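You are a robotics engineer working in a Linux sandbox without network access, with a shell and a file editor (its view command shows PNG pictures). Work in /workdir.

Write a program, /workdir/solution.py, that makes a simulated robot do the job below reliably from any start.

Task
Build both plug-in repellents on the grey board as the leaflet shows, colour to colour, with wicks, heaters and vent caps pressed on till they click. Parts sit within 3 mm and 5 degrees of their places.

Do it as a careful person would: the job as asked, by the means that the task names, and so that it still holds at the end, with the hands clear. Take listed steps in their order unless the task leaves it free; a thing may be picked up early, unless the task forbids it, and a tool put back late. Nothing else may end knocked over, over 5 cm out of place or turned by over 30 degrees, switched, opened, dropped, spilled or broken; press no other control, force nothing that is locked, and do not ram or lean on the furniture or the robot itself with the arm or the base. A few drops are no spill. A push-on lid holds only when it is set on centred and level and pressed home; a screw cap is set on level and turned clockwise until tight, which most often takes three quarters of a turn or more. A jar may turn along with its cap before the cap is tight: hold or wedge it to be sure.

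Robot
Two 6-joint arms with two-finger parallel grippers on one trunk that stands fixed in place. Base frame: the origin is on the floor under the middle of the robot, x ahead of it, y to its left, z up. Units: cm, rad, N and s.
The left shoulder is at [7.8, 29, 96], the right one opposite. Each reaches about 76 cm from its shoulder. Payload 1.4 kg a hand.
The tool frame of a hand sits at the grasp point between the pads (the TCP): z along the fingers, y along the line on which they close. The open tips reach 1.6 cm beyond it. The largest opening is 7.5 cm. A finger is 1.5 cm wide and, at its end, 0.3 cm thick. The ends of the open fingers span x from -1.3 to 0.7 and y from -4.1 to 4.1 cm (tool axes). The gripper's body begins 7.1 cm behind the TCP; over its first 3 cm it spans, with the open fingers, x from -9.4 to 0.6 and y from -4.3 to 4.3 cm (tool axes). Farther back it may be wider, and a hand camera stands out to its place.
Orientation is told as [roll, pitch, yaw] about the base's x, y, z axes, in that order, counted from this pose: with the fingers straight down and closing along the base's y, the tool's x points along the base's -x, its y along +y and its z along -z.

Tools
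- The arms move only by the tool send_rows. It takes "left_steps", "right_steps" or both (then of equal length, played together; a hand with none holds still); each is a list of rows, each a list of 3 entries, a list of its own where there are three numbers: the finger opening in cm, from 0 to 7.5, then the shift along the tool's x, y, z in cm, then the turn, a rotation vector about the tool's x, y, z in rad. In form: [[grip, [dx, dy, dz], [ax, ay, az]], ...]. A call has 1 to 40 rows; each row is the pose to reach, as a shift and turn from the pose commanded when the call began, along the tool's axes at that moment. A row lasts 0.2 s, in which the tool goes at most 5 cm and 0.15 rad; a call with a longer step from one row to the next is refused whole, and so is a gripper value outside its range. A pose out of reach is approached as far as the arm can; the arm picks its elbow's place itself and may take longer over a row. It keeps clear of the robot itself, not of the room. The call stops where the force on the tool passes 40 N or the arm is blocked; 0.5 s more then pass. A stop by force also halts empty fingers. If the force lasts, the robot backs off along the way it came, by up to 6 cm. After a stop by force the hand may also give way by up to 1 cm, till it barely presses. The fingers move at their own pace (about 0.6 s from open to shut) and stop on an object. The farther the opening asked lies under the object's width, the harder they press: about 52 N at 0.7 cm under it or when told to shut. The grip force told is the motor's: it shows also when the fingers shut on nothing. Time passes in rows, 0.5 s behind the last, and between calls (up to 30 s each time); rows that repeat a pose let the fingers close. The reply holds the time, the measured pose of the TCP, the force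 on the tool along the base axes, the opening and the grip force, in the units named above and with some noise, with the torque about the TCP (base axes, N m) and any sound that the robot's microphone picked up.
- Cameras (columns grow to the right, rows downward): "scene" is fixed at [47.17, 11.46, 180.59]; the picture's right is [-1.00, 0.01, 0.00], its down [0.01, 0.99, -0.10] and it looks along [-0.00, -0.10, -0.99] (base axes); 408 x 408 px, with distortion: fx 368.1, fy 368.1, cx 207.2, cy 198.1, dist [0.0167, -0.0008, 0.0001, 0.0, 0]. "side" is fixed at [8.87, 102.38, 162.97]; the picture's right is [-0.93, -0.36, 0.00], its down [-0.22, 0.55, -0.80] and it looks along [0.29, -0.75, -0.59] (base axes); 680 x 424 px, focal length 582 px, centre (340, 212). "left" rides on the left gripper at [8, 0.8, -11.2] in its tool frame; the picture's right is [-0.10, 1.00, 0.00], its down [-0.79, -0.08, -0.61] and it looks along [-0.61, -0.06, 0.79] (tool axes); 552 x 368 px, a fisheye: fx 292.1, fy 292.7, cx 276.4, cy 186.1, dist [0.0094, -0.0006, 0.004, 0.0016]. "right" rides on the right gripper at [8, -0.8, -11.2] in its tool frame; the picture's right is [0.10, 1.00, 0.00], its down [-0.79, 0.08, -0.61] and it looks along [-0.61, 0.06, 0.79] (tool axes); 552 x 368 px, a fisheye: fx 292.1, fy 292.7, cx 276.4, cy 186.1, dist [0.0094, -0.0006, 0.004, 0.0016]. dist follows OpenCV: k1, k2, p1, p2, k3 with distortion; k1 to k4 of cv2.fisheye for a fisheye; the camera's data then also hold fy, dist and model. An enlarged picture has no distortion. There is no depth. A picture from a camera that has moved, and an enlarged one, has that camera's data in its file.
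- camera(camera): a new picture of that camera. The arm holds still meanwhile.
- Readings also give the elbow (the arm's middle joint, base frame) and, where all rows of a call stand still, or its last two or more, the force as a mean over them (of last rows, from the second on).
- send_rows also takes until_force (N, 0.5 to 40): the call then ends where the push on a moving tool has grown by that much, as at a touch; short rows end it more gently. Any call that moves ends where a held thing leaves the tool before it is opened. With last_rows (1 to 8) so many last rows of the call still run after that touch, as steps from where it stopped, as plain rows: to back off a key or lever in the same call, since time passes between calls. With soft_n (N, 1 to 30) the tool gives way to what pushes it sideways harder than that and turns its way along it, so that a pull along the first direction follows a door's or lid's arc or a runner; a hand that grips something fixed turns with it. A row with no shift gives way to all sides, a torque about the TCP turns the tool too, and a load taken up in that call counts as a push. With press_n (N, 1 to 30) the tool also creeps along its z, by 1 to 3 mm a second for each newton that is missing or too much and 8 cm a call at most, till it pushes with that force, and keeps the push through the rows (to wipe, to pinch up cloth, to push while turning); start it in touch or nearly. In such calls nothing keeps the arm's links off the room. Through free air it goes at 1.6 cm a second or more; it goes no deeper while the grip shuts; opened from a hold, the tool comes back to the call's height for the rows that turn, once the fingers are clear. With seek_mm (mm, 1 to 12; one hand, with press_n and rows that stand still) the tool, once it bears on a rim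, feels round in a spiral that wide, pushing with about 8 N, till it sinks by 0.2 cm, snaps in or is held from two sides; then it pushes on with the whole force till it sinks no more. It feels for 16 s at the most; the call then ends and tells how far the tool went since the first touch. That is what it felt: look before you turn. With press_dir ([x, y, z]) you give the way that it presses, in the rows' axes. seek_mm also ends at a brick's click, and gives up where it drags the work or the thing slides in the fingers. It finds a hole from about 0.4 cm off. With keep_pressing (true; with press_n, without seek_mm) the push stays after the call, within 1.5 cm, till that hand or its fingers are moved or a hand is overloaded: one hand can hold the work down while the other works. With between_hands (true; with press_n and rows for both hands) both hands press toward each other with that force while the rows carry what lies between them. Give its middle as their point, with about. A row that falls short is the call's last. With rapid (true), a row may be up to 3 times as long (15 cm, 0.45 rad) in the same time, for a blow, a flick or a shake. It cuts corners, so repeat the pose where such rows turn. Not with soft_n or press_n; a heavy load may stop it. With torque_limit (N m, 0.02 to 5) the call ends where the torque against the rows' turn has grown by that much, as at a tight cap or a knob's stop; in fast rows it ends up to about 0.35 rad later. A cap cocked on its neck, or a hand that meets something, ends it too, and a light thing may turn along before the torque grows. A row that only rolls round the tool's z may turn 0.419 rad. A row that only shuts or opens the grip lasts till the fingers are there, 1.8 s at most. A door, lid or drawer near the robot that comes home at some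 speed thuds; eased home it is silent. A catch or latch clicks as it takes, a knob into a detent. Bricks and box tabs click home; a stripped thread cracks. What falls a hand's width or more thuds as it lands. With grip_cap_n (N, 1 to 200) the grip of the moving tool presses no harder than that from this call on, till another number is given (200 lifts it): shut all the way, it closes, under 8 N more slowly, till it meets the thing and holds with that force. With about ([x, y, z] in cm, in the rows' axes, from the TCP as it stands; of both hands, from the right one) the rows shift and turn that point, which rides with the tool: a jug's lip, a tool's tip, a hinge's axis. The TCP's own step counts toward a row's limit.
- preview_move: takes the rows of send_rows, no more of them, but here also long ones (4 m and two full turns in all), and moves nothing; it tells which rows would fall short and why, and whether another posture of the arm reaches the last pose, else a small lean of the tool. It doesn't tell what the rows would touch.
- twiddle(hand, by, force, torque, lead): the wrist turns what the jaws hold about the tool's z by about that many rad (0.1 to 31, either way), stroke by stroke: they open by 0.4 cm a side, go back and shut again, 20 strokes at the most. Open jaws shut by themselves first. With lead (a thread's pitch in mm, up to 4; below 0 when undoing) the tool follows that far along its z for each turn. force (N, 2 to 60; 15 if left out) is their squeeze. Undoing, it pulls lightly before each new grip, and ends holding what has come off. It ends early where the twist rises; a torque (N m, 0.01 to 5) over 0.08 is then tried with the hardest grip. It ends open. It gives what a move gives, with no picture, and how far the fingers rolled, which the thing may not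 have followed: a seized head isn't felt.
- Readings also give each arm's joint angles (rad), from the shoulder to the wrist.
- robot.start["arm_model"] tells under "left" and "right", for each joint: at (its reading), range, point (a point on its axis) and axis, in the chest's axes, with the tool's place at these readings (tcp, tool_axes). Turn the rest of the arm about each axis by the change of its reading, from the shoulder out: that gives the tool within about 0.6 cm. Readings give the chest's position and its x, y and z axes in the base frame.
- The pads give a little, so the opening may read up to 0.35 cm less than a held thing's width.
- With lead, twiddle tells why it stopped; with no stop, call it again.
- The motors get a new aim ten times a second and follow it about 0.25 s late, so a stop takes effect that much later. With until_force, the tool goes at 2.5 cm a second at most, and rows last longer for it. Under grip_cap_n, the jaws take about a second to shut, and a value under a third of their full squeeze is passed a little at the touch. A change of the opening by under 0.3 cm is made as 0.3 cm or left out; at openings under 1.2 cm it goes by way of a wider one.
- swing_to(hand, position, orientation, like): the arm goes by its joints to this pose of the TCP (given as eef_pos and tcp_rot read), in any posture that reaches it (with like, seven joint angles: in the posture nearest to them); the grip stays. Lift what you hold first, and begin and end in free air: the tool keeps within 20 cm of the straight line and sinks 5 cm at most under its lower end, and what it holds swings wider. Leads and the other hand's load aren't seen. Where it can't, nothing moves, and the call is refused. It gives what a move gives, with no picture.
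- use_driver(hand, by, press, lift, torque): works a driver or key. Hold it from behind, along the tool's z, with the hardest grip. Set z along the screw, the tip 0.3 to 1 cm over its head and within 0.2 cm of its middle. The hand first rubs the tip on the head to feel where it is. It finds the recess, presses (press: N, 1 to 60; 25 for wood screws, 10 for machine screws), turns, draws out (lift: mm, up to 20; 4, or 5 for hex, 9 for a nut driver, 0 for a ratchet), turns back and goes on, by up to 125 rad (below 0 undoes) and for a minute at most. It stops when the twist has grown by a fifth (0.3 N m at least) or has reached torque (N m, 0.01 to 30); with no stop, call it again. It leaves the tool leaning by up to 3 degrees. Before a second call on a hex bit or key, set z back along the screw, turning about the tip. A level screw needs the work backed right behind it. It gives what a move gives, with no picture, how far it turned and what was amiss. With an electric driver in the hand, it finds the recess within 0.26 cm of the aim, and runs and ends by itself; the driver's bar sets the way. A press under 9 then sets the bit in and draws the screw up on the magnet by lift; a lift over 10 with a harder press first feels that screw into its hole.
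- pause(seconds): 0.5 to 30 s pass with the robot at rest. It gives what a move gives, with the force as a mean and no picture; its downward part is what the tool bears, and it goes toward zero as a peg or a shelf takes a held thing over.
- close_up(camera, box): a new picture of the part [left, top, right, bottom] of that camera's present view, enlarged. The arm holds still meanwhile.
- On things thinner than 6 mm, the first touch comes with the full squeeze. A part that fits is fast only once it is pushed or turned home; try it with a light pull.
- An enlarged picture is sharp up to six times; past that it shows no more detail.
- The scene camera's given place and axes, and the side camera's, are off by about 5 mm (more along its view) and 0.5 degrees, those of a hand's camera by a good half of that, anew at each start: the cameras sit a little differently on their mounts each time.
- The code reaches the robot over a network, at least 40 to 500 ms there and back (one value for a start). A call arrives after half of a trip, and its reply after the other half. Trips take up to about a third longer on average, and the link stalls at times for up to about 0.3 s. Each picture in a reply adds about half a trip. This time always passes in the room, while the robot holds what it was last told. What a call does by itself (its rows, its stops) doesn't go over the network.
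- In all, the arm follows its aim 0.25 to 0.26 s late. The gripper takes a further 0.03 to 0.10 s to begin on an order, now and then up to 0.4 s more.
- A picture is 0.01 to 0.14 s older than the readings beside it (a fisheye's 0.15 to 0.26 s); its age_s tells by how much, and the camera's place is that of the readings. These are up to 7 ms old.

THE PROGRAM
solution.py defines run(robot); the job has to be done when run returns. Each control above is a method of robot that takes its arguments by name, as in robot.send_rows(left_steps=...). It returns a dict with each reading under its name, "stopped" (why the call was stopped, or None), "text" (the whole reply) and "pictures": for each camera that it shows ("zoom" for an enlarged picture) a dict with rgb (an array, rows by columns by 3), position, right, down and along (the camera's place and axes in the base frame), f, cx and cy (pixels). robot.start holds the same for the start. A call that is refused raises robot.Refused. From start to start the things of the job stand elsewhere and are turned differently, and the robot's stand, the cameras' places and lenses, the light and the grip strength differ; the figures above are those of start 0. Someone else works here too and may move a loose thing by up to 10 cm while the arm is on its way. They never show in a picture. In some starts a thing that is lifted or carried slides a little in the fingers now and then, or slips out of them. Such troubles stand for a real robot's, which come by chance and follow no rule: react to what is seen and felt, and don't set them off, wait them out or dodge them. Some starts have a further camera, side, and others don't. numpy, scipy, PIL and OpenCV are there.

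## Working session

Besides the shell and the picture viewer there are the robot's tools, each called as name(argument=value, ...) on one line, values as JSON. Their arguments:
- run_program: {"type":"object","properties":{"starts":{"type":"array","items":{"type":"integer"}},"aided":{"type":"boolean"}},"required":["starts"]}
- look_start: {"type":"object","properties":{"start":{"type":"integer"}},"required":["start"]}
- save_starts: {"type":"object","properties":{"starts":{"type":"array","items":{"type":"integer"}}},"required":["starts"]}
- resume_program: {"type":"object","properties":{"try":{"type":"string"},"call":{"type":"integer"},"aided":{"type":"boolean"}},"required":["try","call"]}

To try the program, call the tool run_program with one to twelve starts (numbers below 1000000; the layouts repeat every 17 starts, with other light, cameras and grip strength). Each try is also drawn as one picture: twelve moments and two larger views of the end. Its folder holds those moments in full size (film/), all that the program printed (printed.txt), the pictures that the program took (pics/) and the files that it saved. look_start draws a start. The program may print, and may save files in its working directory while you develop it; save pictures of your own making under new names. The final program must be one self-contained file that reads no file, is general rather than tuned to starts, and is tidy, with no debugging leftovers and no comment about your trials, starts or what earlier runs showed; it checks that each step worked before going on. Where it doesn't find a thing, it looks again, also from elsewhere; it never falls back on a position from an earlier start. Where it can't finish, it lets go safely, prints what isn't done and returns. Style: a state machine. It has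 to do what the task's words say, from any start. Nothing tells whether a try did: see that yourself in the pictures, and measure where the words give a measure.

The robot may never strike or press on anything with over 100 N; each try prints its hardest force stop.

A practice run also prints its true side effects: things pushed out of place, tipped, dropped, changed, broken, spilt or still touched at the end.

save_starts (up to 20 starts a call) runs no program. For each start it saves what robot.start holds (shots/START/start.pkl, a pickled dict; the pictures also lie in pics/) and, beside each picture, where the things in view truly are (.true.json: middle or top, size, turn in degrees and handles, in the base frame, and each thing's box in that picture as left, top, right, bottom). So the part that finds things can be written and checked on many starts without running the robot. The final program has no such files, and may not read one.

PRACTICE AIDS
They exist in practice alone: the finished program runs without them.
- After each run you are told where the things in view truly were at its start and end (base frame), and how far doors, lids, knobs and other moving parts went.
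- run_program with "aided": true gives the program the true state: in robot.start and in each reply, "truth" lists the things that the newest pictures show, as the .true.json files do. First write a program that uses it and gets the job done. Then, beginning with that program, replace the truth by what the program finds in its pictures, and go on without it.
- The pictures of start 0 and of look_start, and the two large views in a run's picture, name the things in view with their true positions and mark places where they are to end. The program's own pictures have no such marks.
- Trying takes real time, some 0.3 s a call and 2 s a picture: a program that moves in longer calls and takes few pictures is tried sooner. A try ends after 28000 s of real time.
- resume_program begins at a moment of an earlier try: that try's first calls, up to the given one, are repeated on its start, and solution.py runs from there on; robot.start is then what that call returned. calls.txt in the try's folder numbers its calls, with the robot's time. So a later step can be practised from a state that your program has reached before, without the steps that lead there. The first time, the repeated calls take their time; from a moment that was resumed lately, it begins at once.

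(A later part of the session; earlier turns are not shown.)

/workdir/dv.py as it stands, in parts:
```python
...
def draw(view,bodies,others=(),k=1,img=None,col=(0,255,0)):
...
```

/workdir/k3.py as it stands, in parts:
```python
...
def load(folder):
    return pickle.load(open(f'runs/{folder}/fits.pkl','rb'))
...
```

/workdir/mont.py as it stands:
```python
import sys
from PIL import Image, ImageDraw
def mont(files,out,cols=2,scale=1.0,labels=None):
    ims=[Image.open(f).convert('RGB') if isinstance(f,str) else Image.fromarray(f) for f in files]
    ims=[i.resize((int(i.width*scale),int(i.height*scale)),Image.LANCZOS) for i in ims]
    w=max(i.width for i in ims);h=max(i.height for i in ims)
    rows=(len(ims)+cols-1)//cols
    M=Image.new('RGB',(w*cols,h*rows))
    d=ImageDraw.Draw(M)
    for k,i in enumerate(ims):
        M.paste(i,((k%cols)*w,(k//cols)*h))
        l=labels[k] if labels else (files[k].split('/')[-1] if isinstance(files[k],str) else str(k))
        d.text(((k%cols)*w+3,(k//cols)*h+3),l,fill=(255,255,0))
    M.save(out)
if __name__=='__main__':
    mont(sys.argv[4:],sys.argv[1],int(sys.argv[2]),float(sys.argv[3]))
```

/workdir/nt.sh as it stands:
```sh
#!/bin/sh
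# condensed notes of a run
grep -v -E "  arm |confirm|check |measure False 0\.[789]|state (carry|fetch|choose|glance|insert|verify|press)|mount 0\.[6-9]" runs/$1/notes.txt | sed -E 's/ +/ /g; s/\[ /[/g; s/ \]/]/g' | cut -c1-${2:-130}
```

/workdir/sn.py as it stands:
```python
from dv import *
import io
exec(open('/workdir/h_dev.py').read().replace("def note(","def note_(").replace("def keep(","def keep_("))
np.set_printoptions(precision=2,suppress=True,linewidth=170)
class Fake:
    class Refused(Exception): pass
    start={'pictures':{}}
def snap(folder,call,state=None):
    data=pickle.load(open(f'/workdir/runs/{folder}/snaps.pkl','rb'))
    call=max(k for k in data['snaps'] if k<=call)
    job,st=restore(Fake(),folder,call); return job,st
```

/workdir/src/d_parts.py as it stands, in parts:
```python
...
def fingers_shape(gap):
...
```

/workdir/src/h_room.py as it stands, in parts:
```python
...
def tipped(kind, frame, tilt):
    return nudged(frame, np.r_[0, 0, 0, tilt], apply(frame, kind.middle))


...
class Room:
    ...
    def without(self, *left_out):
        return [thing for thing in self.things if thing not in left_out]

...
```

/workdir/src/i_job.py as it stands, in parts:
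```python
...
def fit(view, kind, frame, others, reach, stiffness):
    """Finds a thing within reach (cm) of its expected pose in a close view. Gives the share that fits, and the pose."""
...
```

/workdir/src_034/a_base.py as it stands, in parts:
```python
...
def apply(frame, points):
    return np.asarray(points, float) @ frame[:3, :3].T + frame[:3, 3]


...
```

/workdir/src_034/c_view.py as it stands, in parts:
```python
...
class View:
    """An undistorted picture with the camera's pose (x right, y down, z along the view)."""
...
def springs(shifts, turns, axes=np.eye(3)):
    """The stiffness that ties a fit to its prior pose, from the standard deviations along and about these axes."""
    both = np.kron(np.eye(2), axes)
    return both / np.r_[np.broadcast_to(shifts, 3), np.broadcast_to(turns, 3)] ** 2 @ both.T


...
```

View /workdir/runs/036_start2017/film.png

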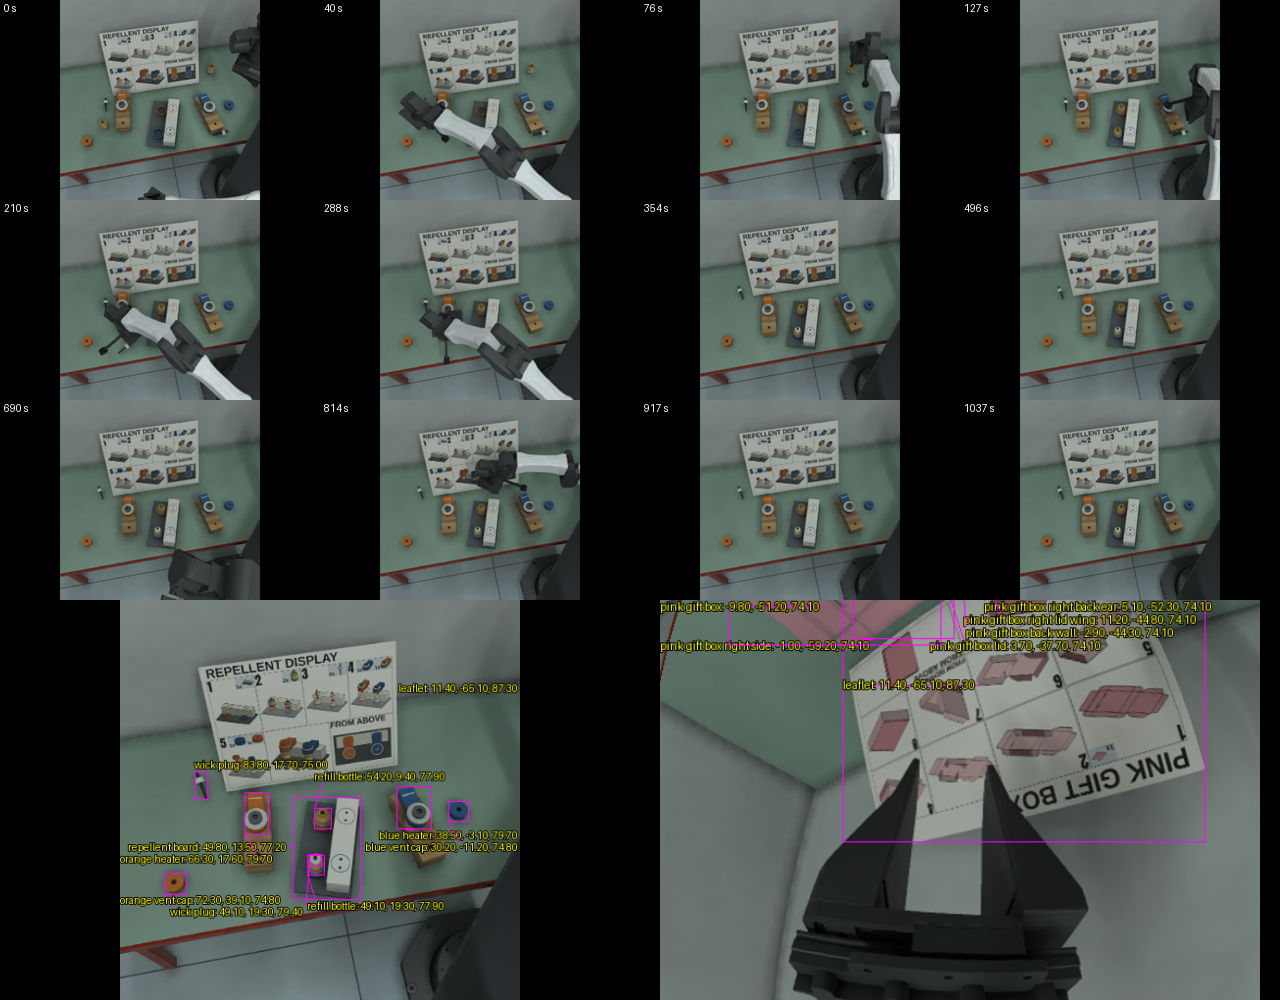

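```bash
cd /workdir && grep -n -i "stopped\|heard" runs/036_start2017/log.txt | cut -c1-330; sed -n '/^\[11[0-6] /p' runs/036_start2017/log.txt | cut -c1-260; ./nt.sh 035_start2017 170 | grep -E "choose|drag|TROUBLE|sight wick" | head -30; ls runs/036_start2017 | grep -E "fit11[0-9]"
```

```text
57:[96 267.3] l n6 g0.9 [ 0.87 -0.98  1.04] [ 0.04  0.02 -0.01] {} -> [49.17 19.22 82.5 ] q[ 0.24  0.72  0.    1.46  0.84  1.31 -1.18] F[-0.47  0.93 21.13] gap 0.92 0.1 {'heard': 'snap'}
78:[269 814.2] r n3 g3.1 [-1.76  0.   -3.03] [-0.  0.  0.] {} -> [55.36  0.19 80.97] q[0.58 1.3  0.   0.45 1.   1.77 0.32] F[ 1.8  1.2 -0.7] gap 3.1 0.0 {'stopped': 'stopped in row 3 (right hand): the force on the tool passed its limit at 40 N (the readings are from after the stop); the commanded pose is now the measured one', '
[110 295.8] l n25 g7.5 [ 27.4  -24.27 -54.81] [-1.33  0.09 -2.07] {} -> [  5.89  51.96 110.23] q[-1.58 -0.38  0.    1.66  1.35  1.56 -0.01] F[-0.1  0.  -1.1] gap 7.5 0.1 {}
[114 330.5] l n28 g1.7 [ 39.53 -67.74  11.39] [ 1.43 -0.59  1.93] {} -> [73.9  23.13 81.11] q[ 0.05  1.26  0.    0.76  0.24  1.18 -0.74] F[ 2.3 -0.4  0. ] gap 1.7 0.0 {}
[116 333.5] l n3 g1.7 [-2.75  0.13 -2.17] [-0. -0. -0.] {} -> [73.06 22.42 84.33] q[ 0.06  1.15  0.    0.85  0.25  1.18 -0.73] F[ 1.5 -0.3  0.4] gap 1.7 0.1 {}
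[14 10s 107] choose ('bottle', 'orange') [70.7 30.1 76.7] [5.3, 3.6, 4.9, 3.4] ('left', 1.55, True)
[39 78s 267] choose ('bottle', 'blue') [47.34 -22.77 76.7] [5.0] ('left', 1.55, True)
[55 108s 392] choose ('wick', 'blue') [27.02 3.4 75.15] [11.6, None, 10.5, None] ('left', 0.7, False)
[57 132s 443] sight wick False 0.38 [-0.18 0.84 0.57] [-1.28 1.05 -1.66] [-0.94 -0.34 0.03]
[57 132s 443] TROUBLE the wick is not where it was
[61 142s 486] choose ('wick', 'blue') [27.02 3.4 75.15] [12.6, None, 11.5, None] ('left', 0.7, False)
[63 162s 535] sight wick True 0.56 [-0.25 0.77 0.38] [-1.43 1.18 -1.63] [-0.98 -0.17 0.03]
[75 195s 645] choose ('wick', 'blue') [56.87 31.94 75.15] [5.6, None, 2.4, None] ('left', 2.3, True)
[77 202s 668] sight wick True 0.81 [-0.05 0.11 0.45] [0.91 -0.16 0.07] [1. -0. -0.02]
[101 249s 893] choose ('wick', 'orange') [77.21 21.95 75.15] [None] None
[101 249s 893] drag left 16.8 [67.51 20.47 76.35] [-3.49 0.29 -0.]
[116 277s 1039] choose ('wick', 'orange') [77.21 21.95 75.15] [32.0] ('left', 0.7, False)
[118 312s 1126] sight wick False 0.71 [0.07 -0.48 0.21] [-0.17 -0.16 0.41] [-0.98 0.17 0.]
[120 315s 1135] sight wick False 0.68 [-0.04 -0.03 0.03] [-0.09 -0.09 0.07] [-0.98 0.17 0.]
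[131 339s 1222] choose ('wick', 'orange') [24.58 -5.92 75.15] [5.8] ('right', 0.7, True)
[134 354s 1270] sight wick True 0.87 [0.28 -0.63 0.94] [-0.82 -0.14 -4.65] [-1. 0. 0.01]
[136 358s 1282] sight wick False 0.89 [0.03 -0. 0.11] [0.17 0.02 0.] [-1. 0. -0.]
[175 445s 1616] choose ('heater', 'blue') [38.69 -2.81 79.7] [4.4, 4.2] ('left', 3.0, True)
[183 465s 1671] TROUBLE the heater slipped in the fingers
[188 474s 1708] choose ('heater', 'orange') [66.22 18.45 79.7] [4.3, None] ('left', 3.0, True)
[211 528s 1922] choose ('heater', 'blue') [42.67 4.62 76.6] [None] None
[211 528s 1923] drag left 2.4 [36.05 -1. 76.35] [-2.87 2. 0.]
[223 556s 2009] choose ('heater', 'blue') [42.67 4.62 76.6] [None] None
[223 556s 2010] drag left 2.4 [33.14 1.2 76.35] [0.05 -0.18 0.]
[235 584s 2096] choose ('heater', 'blue') [42.67 4.62 76.6] [None] None
[235 584s 2096] drag left 2.4 [33.3 1.02 76.35] [-0.1 0. 0.]
[247 613s 2179] choose ('heater', 'blue') [42.67 4.62 76.6] [None] None
[247 613s 2180] drag left 2.4 [33.37 1.09 76.35] [-0.2 -0.1 0.]
[259 642s 2261] choose ('heater', 'blue') [42.67 4.62 76.6] [None] None
[259 642s 2262] drag left 2.4 [33.2 1.37 76.35] [-0.05 -0.4 0.]
fit115_085_wick.jpg
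```

```bash
cd /workdir && ./nt.sh 036_start2018 170 | grep -v -E "confirm|check|measure|  arm|mount" | sed -n '/choose (.heater/,$p' | head -120;  grep -n -i "stopped" runs/036_start2018/log.txt | cut -c1-330
```

```text
[119 192s 825] choose ('heater', 'orange') [55.83 24.21 79.7] [1.2, 1.9] ('left', 3.6, True)
[121 196s 835] sight heater False 0.85 [-0.02 0.22 0.08] [0.3 -0.41 -0.1] [-0.01 0.01 1.]
[123 199s 843] down None [0.01 -0.11 -0.12] [-1.3 -0.5 0.2]
[124 200s 850] gripped 3.55 26.2 [-0.01 -0.07 0.28]
[127 204s 869] sight board False 0.89 [0.12 0.01 -0.12] [-0.07 0.31 0.16] [0. -0.01 1.]
[127 204s 870] held [0.11 0.05 -0.15] [0.18 0.28 0.39]
[127 204s 870] align [-0. -0.18 4.95] 0.25
[129 206s 881] sight board False 0.83 [0.01 -0.07 -0.07] [-0.02 0. -0.1] [0. -0. 1.]
[129 206s 881] held [-0. -0. -0.] [0.05 -0.01 0.01]
[129 206s 881] align [-0.04 -0.28 3.25] 0.3
[131 208s 891] sight board False 0.81 [0.01 0.15 0.03] [-0.03 -0.01 0.17] [0. 0. 1.]
[131 208s 891] held [0. 0. -0.] [-0.01 -0.01 0.02]
[131 208s 891] align [-0.04 -0.14 2.37] 0.16
[132 210s 906] lowered False [-0. -0.2 0.22] [0.4 0.2 2.3]
[136 214s 921] sight board False 0.91 [-0.05 -0.12 0.08] [-0.06 0.03 -0.1] [0. -0. 1.]
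[136 214s 921] seated [0.01 -0.01 0.05] [2.07 0.4 0.13] 0.16
[138 218s 944] touch [0.18 -0.17 0.19] [-1.24 0.48 5.12]
[139 220s 956] push 19 [-0.29 -0.45 19.87] [56.36 12.38 84.27] False
[140 222s 966] HEARD snap
[140 222s 966] push 29 [0.47 0.06 25.74] [56.15 12.46 83.84] True
[141 224s 974] eased [0.16 -0.03 0.05] [-4.2 0.9 4.3]
[143 225s 982] sight board False 0.93 [0.03 0.08 0.] [-0.04 0.01 0.02] [0. -0. 1.]
[143 225s 982] seated [-0.03 -0.01 0.07] [-0.26 0.1 -0.39] 0.05
[144 225s 986] choose ('heater', 'blue') [54.26 -14. 79.7] [1.9] ('right', 5.0, True)
[148 238s 1026] sight heater False 0.89 [1.42 0.7 0.85] [1.49 -2.86 -2.7] [-0.03 0.05 1.]
[150 240s 1032] sight heater False 0.87 [-0.14 0.06 0.01] [0.27 0.11 -0.26] [-0. -0. 1.]
[152 242s 1039] down None [0.07 0.1 -0.02] [0. 0.2 -0.4]
[153 244s 1046] gripped 4.9 26.2 [-0.03 -0.03 0.1]
[155 247s 1063] TROUBLE the heater slipped in the fingers
[155 247s 1063] state recover
[157 249s 1070] TROUBLE the heater slipped in the fingers
[157 249s 1070] state recover
[160 251s 1078] sight board False 0.87 [0.49 0.15 0.38] [0.39 -0.07 -3.] [-0.01 0. 1.]
[161 251s 1091] seated [-0. -0. 0.6] [0. 0. 0.] 0.0
[161 251s 1091] TROUBLE the heater does not sit on its place
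[161 251s 1091] state recover
[162 257s 1101] state survey
[163 258s 1103] TROUBLE the right arm fell short
[163 258s 1103] state recover
[164 259s 1106] state survey
[168 265s 1151] choose ('heater', 'blue') [44.03 -6.37 76.31] [19.9] ('left', 3.8, False)
[170 282s 1225] sight heater True 0.74 [-0. -0.53 -0.58] [14.69 0.79 -0.42] [-0.93 -0.36 0.]
[170 282s 1227] choose ('heater', 'blue') [44.03 -6.37 77.37] [11.6] ('left', 5.0, False)
[172 316s 1316] sight heater False 0.72 [0.09 0.16 -0.18] [0.49 -0.33 0.47] [-0.93 -0.37 -0.]
[174 318s 1322] sight heater False 0.74 [0.05 -0.03 0.07] [0.36 -0.07 -0.01] [-0.93 -0.36 0.]
[176 319s 1327] sight heater False 0.75 [-0.01 -0.05 0.05] [-0.65 -0.07 0.04] [-0.94 -0.35 0.]
[181 326s 1350] down stopped in row 3 (left hand): the force on the tool changed by as much as was asked; the commanded pose now lies on the row's line, as far along as t
[181 326s 1350] TROUBLE the fingers don't get down to the heater
[181 326s 1350] state recover
[182 327s 1355] state survey
[185 334s 1384] choose ('heater', 'blue') [43.67 -5.68 77.37] [13.5] ('left', 5.0, False)
[187 344s 1410] sight heater False 0.73 [0.49 -0.42 -0.12] [0.79 0.38 -1.43] [-0.93 -0.37 0.01]
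[189 345s 1417] sight heater False 0.75 [-0.18 -0.19 0.05] [0.32 -0.12 -0.73] [-0.93 -0.36 0.]
[191 347s 1423] sight heater False 0.75 [0. -0. 0.03] [-0.13 -0.18 0.24] [-0.93 -0.36 -0.]
[196 353s 1442] down stopped in row 3 (left hand): the force on the tool changed by as much as was asked; the commanded pose now lies on the row's line, as far along as t
[196 353s 1442] TROUBLE the fingers don't get down to the heater
[196 353s 1442] state recover
[197 354s 1445] state survey
[200 362s 1469] choose ('heater', 'blue') [43.65 -5.71 77.37] [13.7] ('right', 5.0, False)
[202 371s 1496] sight heater False 0.77 [0.72 -0.41 -1.61] [-0.63 -2.16 -0.53] [-0.94 -0.35 -0.03]
[204 373s 1504] sight heater False 0.67 [-0.02 -0.08 0.14] [0.15 -0.19 0.26] [-0.93 -0.36 -0.]
[206 375s 1511] sight heater False 0.63 [0.03 0.12 0.19] [-0.2 -0.03 0.02] [-0.93 -0.36 0.]
[211 381s 1530] down None [0.19 0.31 0.49] [-10.7 10.4 22.1]
[211 381s 1530] TROUBLE the fingers don't get down to the heater
[211 381s 1530] state recover
[212 382s 1536] state survey
[215 390s 1565] choose ('heater', 'blue') [43.63 -5.8 77.37] [15.4] ('right', 5.0, False)
[217 400s 1596] sight heater False 0.72 [-0.12 0.15 -0.23] [-0.72 -0.05 0.94] [-0.94 -0.35 0.]
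[219 401s 1603] sight heater False 0.65 [-0.02 0. 0.06] [0.44 0.03 0.09] [-0.93 -0.37 0.]
[221 403s 1611] sight heater False 0.65 [-0.03 0.04 0.14] [-0.96 0.01 0.02] [-0.94 -0.34 0.]
[226 411s 1634] down stopped in row 3 (right hand): the force on the tool changed by as much as was asked; the commanded pose now lies on the row's line, as far along as 
[226 411s 1634] TROUBLE the fingers don't get down to the heater
[226 411s 1634] state recover
[227 412s 1638] state survey
[230 419s 1662] state finish
11:[28 46.4] l n6 g0.0 [0.71 0.01 1.94] [-0.   -0.01  0.  ] {'until_force': 8} -> [52.69 11.73 79.25] q[0.38 0.86 0.   1.35 0.56 1.69 0.44] F[-1.7  0.6  0.1] gap 3.4 28.6 {'stopped': "stopped in row 6 (left hand): the force on the tool changed by as much as was asked; the commanded pose now lies on the row's line, as far along a
98:[155 247.1] r n6 g0.0 [-6.29 13.78  2.75] [-0.06 -0.   -0.09] {} -> [54.05  1.28 88.15] q[0.58 0.89 0.   1.01 0.65 1.61 0.08] F[-2.8 -1.3  0.5] gap 3.46 0.0 {'stopped': 'stopped in row 6 (right hand): the held thing left the tool; the commanded pose is now the measured one', 'stopped in row 6 (right hand)': 'the held thing le
113:[179 323.1] l n3 g6.8 [1.08 0.17 0.83] [-0.    0.01 -0.01] {'until_force': 15} -> [43.38 -4.02 79.  ] q[ 0.7   0.75  0.    2.23 -0.95  1.68  1.02] F[0.3 0.3 1.3] gap 6.81 0.1 {'stopped': "stopped in row 2 (left hand): the force on the tool changed by as much as was asked; the commanded pose now lies on the row's line, as far
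114:[180 324.3] l n3 g6.8 [1.25 0.3  0.63] [-0.    0.02 -0.01] {'until_force': 15} -> [43.44 -4.15 79.06] q[ 0.7   0.76  0.    2.23 -0.96  1.67  1.03] F[ 0.9 -0.4 -0.9] gap 6.81 0.1 {'stopped': "stopped in row 3 (left hand): the force on the tool changed by as much as was asked; the commanded pose now lies on the row's line, as 
115:[181 325.5] l n3 g6.8 [1.24 0.45 0.55] [-0.01  0.01  0.  ] {'until_force': 15} -> [43.39 -4.31 79.02] q[ 0.7   0.76  0.    2.23 -0.96  1.68  1.03] F[-0.2 -0.7  0.5] gap 6.83 0.0 {'stopped': "stopped in row 3 (left hand): the force on the tool changed by as much as was asked; the commanded pose now lies on the row's line, as 
122:[193 349.8] l n3 g6.8 [ 2.51 -0.11  2.44] [ 0. -0. -0.] {} -> [42.97 -3.99 78.95] q[ 0.7   0.74  0.    2.24 -0.92  1.68  1.01] F[-0.5  0.3  1.7] gap 6.81 0.0 {'stopped': 'stopped in row 3 (left hand): the force on the tool passed its limit at 40 N (the readings are from after the stop); the commanded pose is now the measured
123:[194 351.0] l n3 g6.8 [0.96 0.16 0.92] [-0.    0.   -0.01] {'until_force': 15} -> [43.14 -3.97 78.99] q[ 0.7   0.74  0.    2.24 -0.93  1.69  1.01] F[ 0.8 -0.5 -0.6] gap 6.81 0.1 {'stopped': "stopped in row 3 (left hand): the force on the tool changed by as much as was asked; the commanded pose now lies on the row's line, as 
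124:[195 352.1] l n3 g6.8 [1.11 0.18 0.81] [-0.01  0.01 -0.01] {'until_force': 15} -> [43.19 -3.98 79.01] q[ 0.7   0.74  0.    2.23 -0.92  1.68  1.02] F[ 0.3 -0.8 -0.3] gap 6.81 0.1 {'stopped': "stopped in row 2 (left hand): the force on the tool changed by as much as was asked; the commanded pose now lies on the row's line, as 
125:[196 353.2] l n3 g6.8 [1.15 0.2  0.78] [-0.    0.01 -0.  ] {'until_force': 15} -> [43.19 -4.11 79.01] q[ 0.7   0.74  0.    2.23 -0.92  1.68  1.02] F[ 1.1 -1.6  0.5] gap 6.81 0.1 {'stopped': "stopped in row 3 (left hand): the force on the tool changed by as much as was asked; the commanded pose now lies on the row's line, as 
143:[224 407.9] r n4 g6.8 [ 1.12 -0.04  1.19] [-0.    0.01 -0.01] {'until_force': 15} -> [42.98 -1.65 78.29] q[0.96 1.01 0.   1.42 0.52 2.68 0.5 ] F[-2.4  2.5  4.7] gap 6.79 0.0 {'stopped': "stopped in row 4 (right hand): the force on the tool changed by as much as was asked; the commanded pose now lies on the row's line, as far
145:[226 410.9] r n3 g6.8 [0.94 0.05 0.77] [ 0.    0.03 -0.01] {'until_force': 15} -> [43.09 -1.71 78.24] q[0.96 1.02 0.   1.4  0.53 2.69 0.5 ] F[-6.   4.3  7.6] gap 6.76 0.1 {'stopped': "stopped in row 3 (right hand): the force on the tool changed by as much as was asked; the commanded pose now lies on the row's line, as far al
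```

```bash
cd /workdir && ls runs/036_start2018 | grep -E "fit(16|17|18|20)[0-9]" | tr '\n' ' '; sed -n '/^\[1[56][0-9] /p' runs/036_start2018/log.txt | cut -c1-300;  python3 mont.py m.png 3 0.75 runs/036_start2018/fit160_*board.jpg $(ls runs/036_start2018/fit170_* | tail -1) $(ls runs/036_start2018/fit176_* | tail -1) $(ls runs/036_start2018/fit206_* | tail -1) runs/036_start2017/fit115_085_wick.jpg; grep -E "^\[16[4-9]" runs/036_start2018/notes.txt | cut -c1-170
```

```text
fit160_070_board.jpg fit160_071_heater.jpg fit160_072_heater.jpg fit160_073_heater.jpg fit160_074_heater.jpg fit160_075_heater.jpg fit161_076_heater.jpg fit161_077_heater.jpg fit161_078_heater.jpg fit161_079_heater.jpg fit161_080_heater.jpg fit161_081_heater.jpg fit170_082_heater.jpg fit170_083_heater.jpg fit170_084_heater.jpg fit170_085_heater.jpg fit170_086_heater.jpg fit170_087_heater.jpg fit170_088_heater.jpg fit170_089_heater.jpg fit170_090_heater.jpg fit170_091_heater.jpg fit170_092_heater.jpg fit170_093_heater.jpg fit170_094_heater.jpg fit170_095_heater.jpg fit170_096_heater.jpg fit170_097_heater.jpg fit170_098_heater.jpg fit170_099_heater.jpg fit170_100_heater.jpg fit170_101_heater.jpg fit170_102_heater.jpg fit170_103_heater.jpg fit170_104_heater.jpg fit170_105_heater.jpg fit170_106_heater.jpg fit170_107_heater.jpg fit170_108_heater.jpg fit170_109_heater.jpg fit170_110_heater.jpg fit170_111_heater.jpg fit170_112_heater.jpg fit170_113_heater.jpg fit170_114_heater.jpg fit170_115_heater.jpg fit170_116_heater.jpg fit170_117_heater.jpg fit170_118_heater.jpg fit170_119_heater.jpg fit170_120_heater.jpg fit170_121_heater.jpg fit172_122_heater.jpg fit174_123_heater.jpg fit176_124_heater.jpg fit187_125_heater.jpg fit189_126_heater.jpg fit202_128_heater.jpg fit204_129_heater.jpg fit206_130_heater.jpg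 [151 241.0] r n3 g6.8 [ 1.85 -0.02  2.87] [ 0.01 -0.    0.02] {} -> [ 52.91 -13.44  82.64] q[ 0.33  0.65  0.    1.65  0.26  1.52 -0.06] F[-0.8  0.   0.4] gap 6.79 0.1 {}
[152 242.3] r n3 g6.8 [0.79 0.01 0.9 ] [0. 0. 0.] {'until_force': 15} -> [ 52.82 -13.38  81.43] q[ 0.33  0.67  0.    1.67  0.22  1.52 -0.06] F[ 0.   0.2 -0.4] gap 6.79 0.0 {}
[153 243.9] r n1 g0.0 [ 0. -0.  0.] [ 0. -0.  0.] {'grip_cap_n': 30} -> [ 52.83 -13.48  81.38] q[ 0.33  0.67  0.    1.67  0.22  1.52 -0.05] F[-0.38 -0.03  0.5 ] gap 4.9 26.2 {}
[154 245.5] r n5 g0.0 [-3.02  0.07 -4.6 ] [ 0. -0.  0.] {} -> [ 52.74 -13.45  86.35] q[ 0.33  0.59  0.    1.59  0.39  1.52 -0.05] F[-0.2 -0.1 -1.9] gap 4.9 26.2 {}
[155 247.1] r n6 g0.0 [-6.29 13.78  2.75] [-0.06 -0.   -0.09] {} -> [54.05  1.28 88.15] q[0.58 0.89 0.   1.01 0.65 1.61 0.08] F[-2.8 -1.3  0.5] gap 3.46 0.0 {'stopped': 'stopped in row 6 (right hand): the held thing left the tool; the commanded pose is now the measured one', 'stopped in row 6 (right
[156 247.9] r n1 g0.0 [ 0. -0.  0.] [ 0. -0.  0.] {} -> [54.04  1.29 88.18] q[0.58 0.89 0.   1.01 0.66 1.61 0.08] F[-0.2   0.07  0.18] gap 1.45 0.1 {}
[157 249.1] r n3 g0.0 [-1.95  0.03 -2.9 ] [-0. -0.  0.] {} -> [54.    1.3  91.56] q[0.58 0.88 0.   0.9  0.78 1.61 0.08] F[-0.1 -0.4 -0.3] gap 0.0 40.8 {}
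[158 249.9] r n1 g0.0 [0. 0. 0.] [ 0. -0.  0.] {} -> [54.01  1.31 91.57] q[0.58 0.87 0.   0.9  0.78 1.61 0.08] F[-0.87 -0.15 -0.7 ] gap 0.0 41.1 {}
[159 251.2] r n3 g2.8 [-1.96  0.06 -2.9 ] [-0.  0.  0.] {} -> [54.01  1.35 95.23] q[0.58 0.9  0.   0.71 0.93 1.61 0.08] F[-2.9 -1.8 -1.1] gap 2.81 0.1 {}
[162 257.4] r n3 g2.8 [-1.98  0.07 -2.9 ] [-0.  0.  0.] {} -> [54.07  1.33 99.02] q[0.58 1.02 0.   0.33 1.18 1.61 0.08] F[-1.4 -0.2  0.2] gap 2.81 0.1 {}
[163 258.2] r n28 g2.8 [ 48.44 -23.5  -48.68] [1.12 0.05 1.74] {} -> [53.88  1.22 98.47] q[0.58 1.02 0.   0.33 1.19 1.61 0.08] F[-0.5 -1.4  0.5] gap 2.81 0.0 {'right hand out of reach, approached as far as the arm can': "row 1 (row 1: the arm can't take that pose from this posture; short by 1.5 cm a
[164 259.0] r n3 g2.8 [-1.98  0.03 -2.99] [-0.  0.  0.] {} -> [53.56  1.07 98.41] q[0.58 1.05 0.   0.28 1.23 1.61 0.08] F[0.  1.1 0.1] gap 2.81 0.0 {'right hand out of reach, approached as far as the arm can': "row 1 (row 1: the arm can't take that pose from this posture; short by 0.9 cm and 0.0 rad
[165 265.2] r n28 g2.8 [ 49.3  -23.7  -47.05] [1.08 0.04 1.76] {} -> [  6.   -52.07 109.59] q[-1.58 -0.38  0.    1.69  1.33  1.55 -0.01] F[ 1.  -0.5 -1. ] gap 2.81 0.2 {}
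[169 281.8] l n30 g5.6 [ 62.93 -37.7   -3.83] [ 1.37 -0.03  2.76] {} -> [43.58 -4.49 82.26] q[ 0.71  0.89  0.    1.17  0.78  1.3  -0.76] F[-2.2  1.6 -0.4] gap 5.62 0.0 {}
[164 259s 1106] state survey
[166 265s 1128] check board 0.69 [0. 0. 0.]
[166 265s 1128] check block 0.91 [0. 0. 0.]
[166 265s 1128] check block 0.96 [0. 0. 0.]
[166 265s 1128] check cap 0.68 [0. 0. 0.]
[166 265s 1128] check cap 0.93 [0. 0. 0.]
[167 265s 1132] confirm heater 0.47 0.08 [46.03 -2.14 76.65] [0.04 0.09 0.99]
[167 265s 1133] confirm heater 0.48 0.09 [44.32 -4.07 76.08] [0.   0.23 0.97]
[167 265s 1133] confirm heater 0.7 0.07 [41.69 -2.6  78.7 ] [ 0. -1. -0.]
[167 265s 1133] confirm heater 0.51 0.12 [42.86 -5.36 76.6 ] [ 0.   -0.24 -0.97]
[167 265s 1133] confirm heater 0.73 0.07 [42.12 -5.14 76.31] [ 0.99 -0.11  0.  ]
[167 265s 1134] confirm heater 0.84 0.1 [42.89 -5.42 76.31] [-0.99 -0.11  0.  ]
[168 265s 1147] confirm heater 0.58 0.09 [42.17 -6.03 76.08] [-0.    0.23  0.97]
[168 265s 1147] confirm heater 0.58 0.11 [42.17 -5.96 76.08] [-0.    0.23  0.97]
[168 265s 1147] confirm heater 0.8 0.33 [42.84 -3.16 78.7 ] [ 0. -1. -0.]
[168 265s 1148] confirm heater 0.53 0.1 [42.83 -5.82 76.6 ] [-0.   -0.24 -0.97]
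[168 265s 1148] confirm heater 0.77 0.48 [43.06 -6.4  76.31] [ 0.99 -0.11 -0.  ]
[168 265s 1149] confirm heater 0.89 0.76 [44.03 -6.37 76.31] [-0.99 -0.11  0.  ]
[168 265s 1149] state choose
[168 265s 1151] choose ('heater', 'blue') [44.03 -6.37 76.31] [19.9] ('left', 3.8, False)
[168 265s 1151] state fetch
```

View /workdir/m.png

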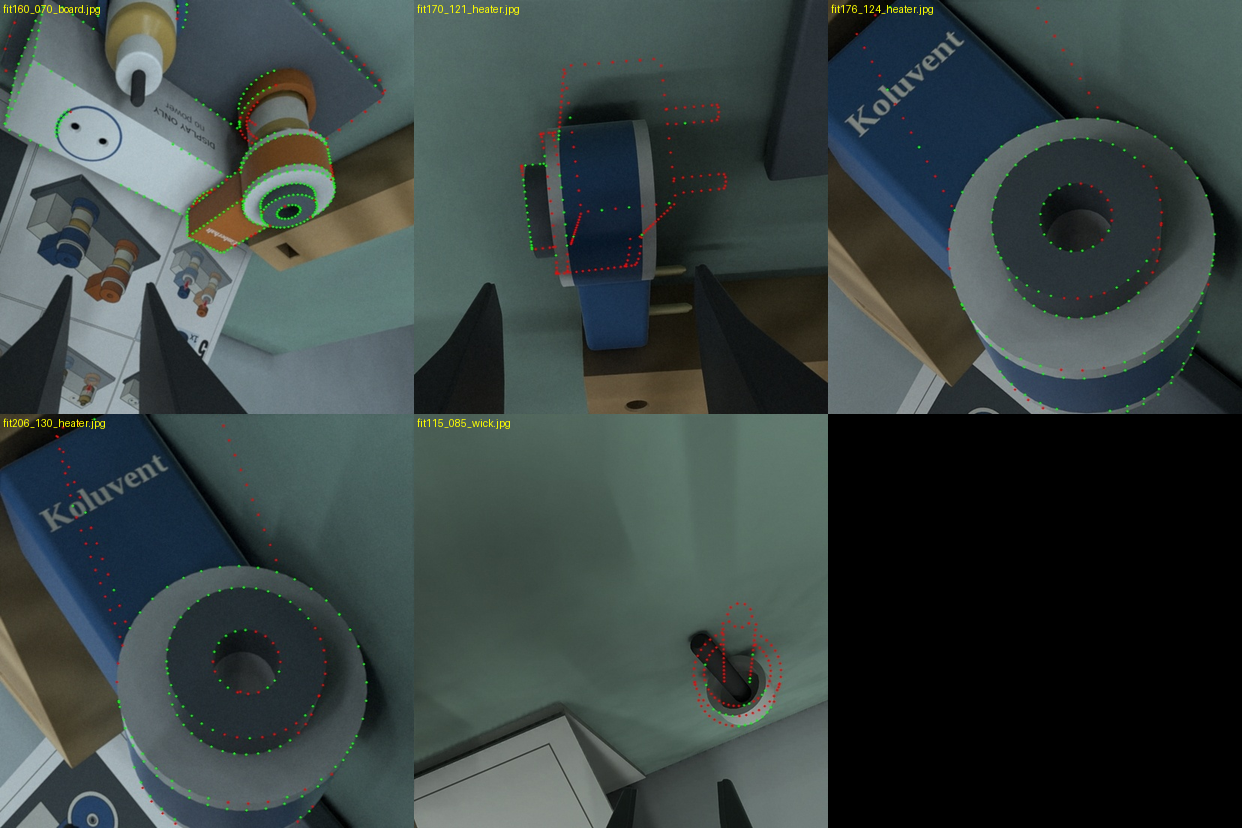

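View /workdir/runs/036_start2018/film.png

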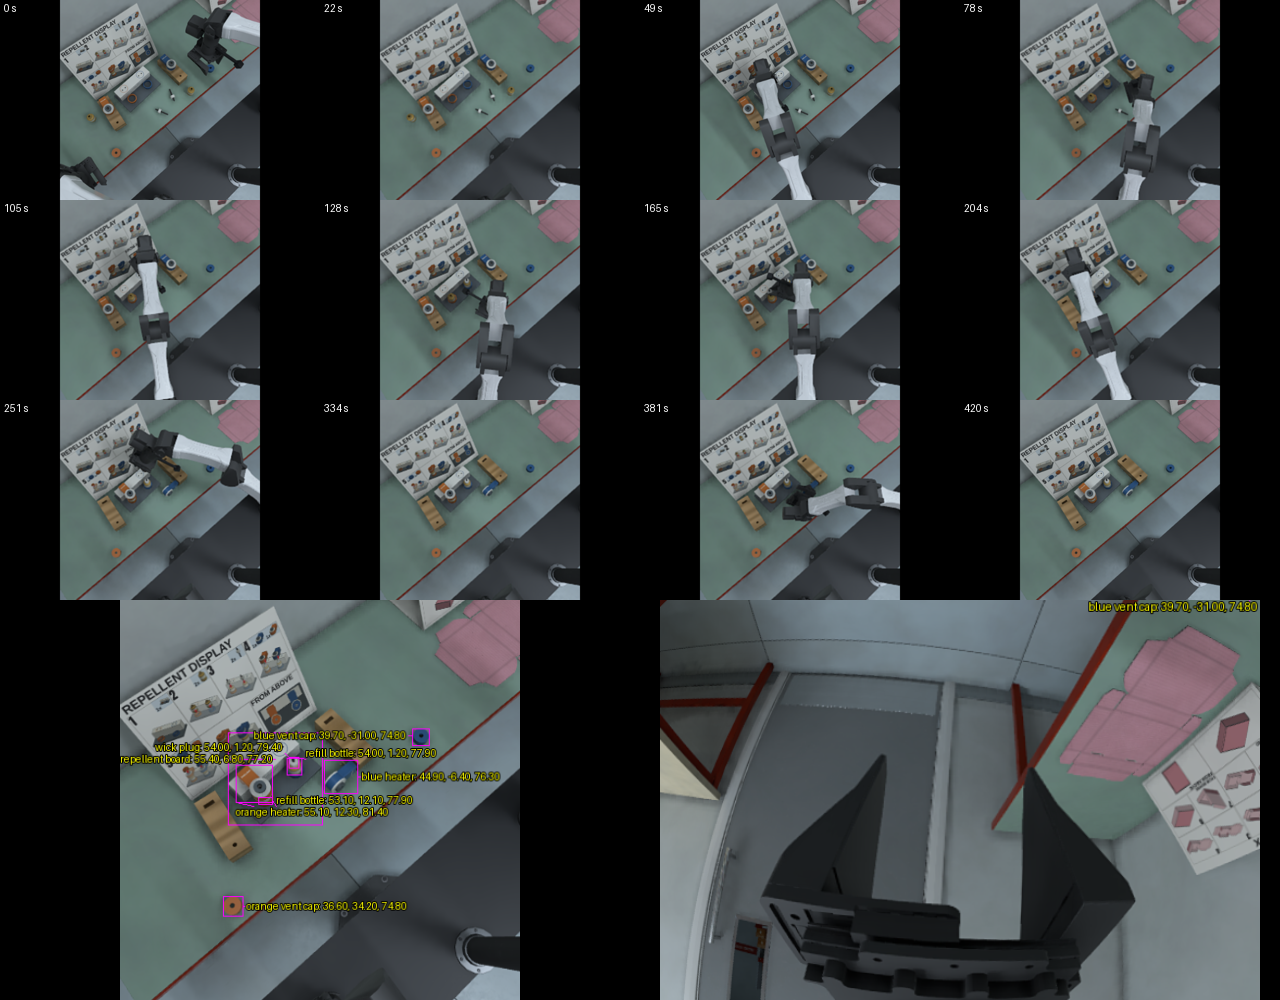

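```bash
cd /workdir && cat > y4.py <<'E'
from sn import *
def view_of(f):
    return View(dict(right=X,down=Y,along=Z,position=0*Z,f=f['f'],cx=f['centre'][0]+.5,cy=f['centre'][1]+.5,rgb=cv2.imdecode(f['jpg'],1)),f['camera'])
def case(folder,call,n):
    fits=pickle.load(open(f'runs/{folder}/fits.pkl','rb')); job,st=snap(folder,call)
    f=[f for f in fits if f['n']==n][0]; v=view_of(f); part=job.part
    others=[(fingers_shape(round(f['gap'],2)),f['tool'])]+[t.body for t in job.room.without(part) if np.linalg.norm(t.middle-f['tool'][:3,3])<32]
    return job,part,v,others
if __name__=='__main__':
    job,part,v,others=case('036_start2018',168,82)
    kind=part.kind; ims=[]
    for tilt in [0*Z]+[a*ax for ax in (X,Y) for a in (0.22,-0.22)]:
        s,T=fit(v,kind,tipped(kind,part.pose,tilt),others,3.5,springs(1.5,0.06)); s2,T2=fit(v,kind,T,others,0.8,springs(1.5,0.06))
        print(tilt,round(s,2),T[2,:3],round(s2,2),T2[2,:3],apply(T2,kind.middle)-part.middle)
        cv2.imwrite(f'v/a{len(ims)}.png',draw(v,[(kind.shape,T2)],others)[...,::-1]); ims.append(f'v/a{len(ims)}.png')
    os.system('python3 mont.py m.png 3 0.8 '+' '.join(ims))
E
python3 y4.py
```

```text
[0. 0. 0.] 0.74 [-1.  -0.1  0. ] 0.74 [-1.  -0.1  0. ] [ 0.02 -0.65  0.02]
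[0.22 0.   0.  ] 0.74 [-0.93 -0.36  0.  ] 0.74 [-0.93 -0.36  0.  ] [-0.   -0.53 -0.58]
[-0.22 -0.   -0.  ] 0.73 [-1. -0.  0.] 0.74 [-1.   -0.01  0.  ] [ 0.   -0.68  0.2 ]
[0.   0.22 0.  ] 0.73 [-1.   -0.09  0.  ] 0.74 [-1.  -0.1  0. ] [ 0.02 -0.65  0.02]
[-0.   -0.22 -0.  ] 0.74 [-1.   -0.01  0.  ] 0.74 [-1.   -0.01  0.  ] [ 0.01 -0.68  0.19]
```

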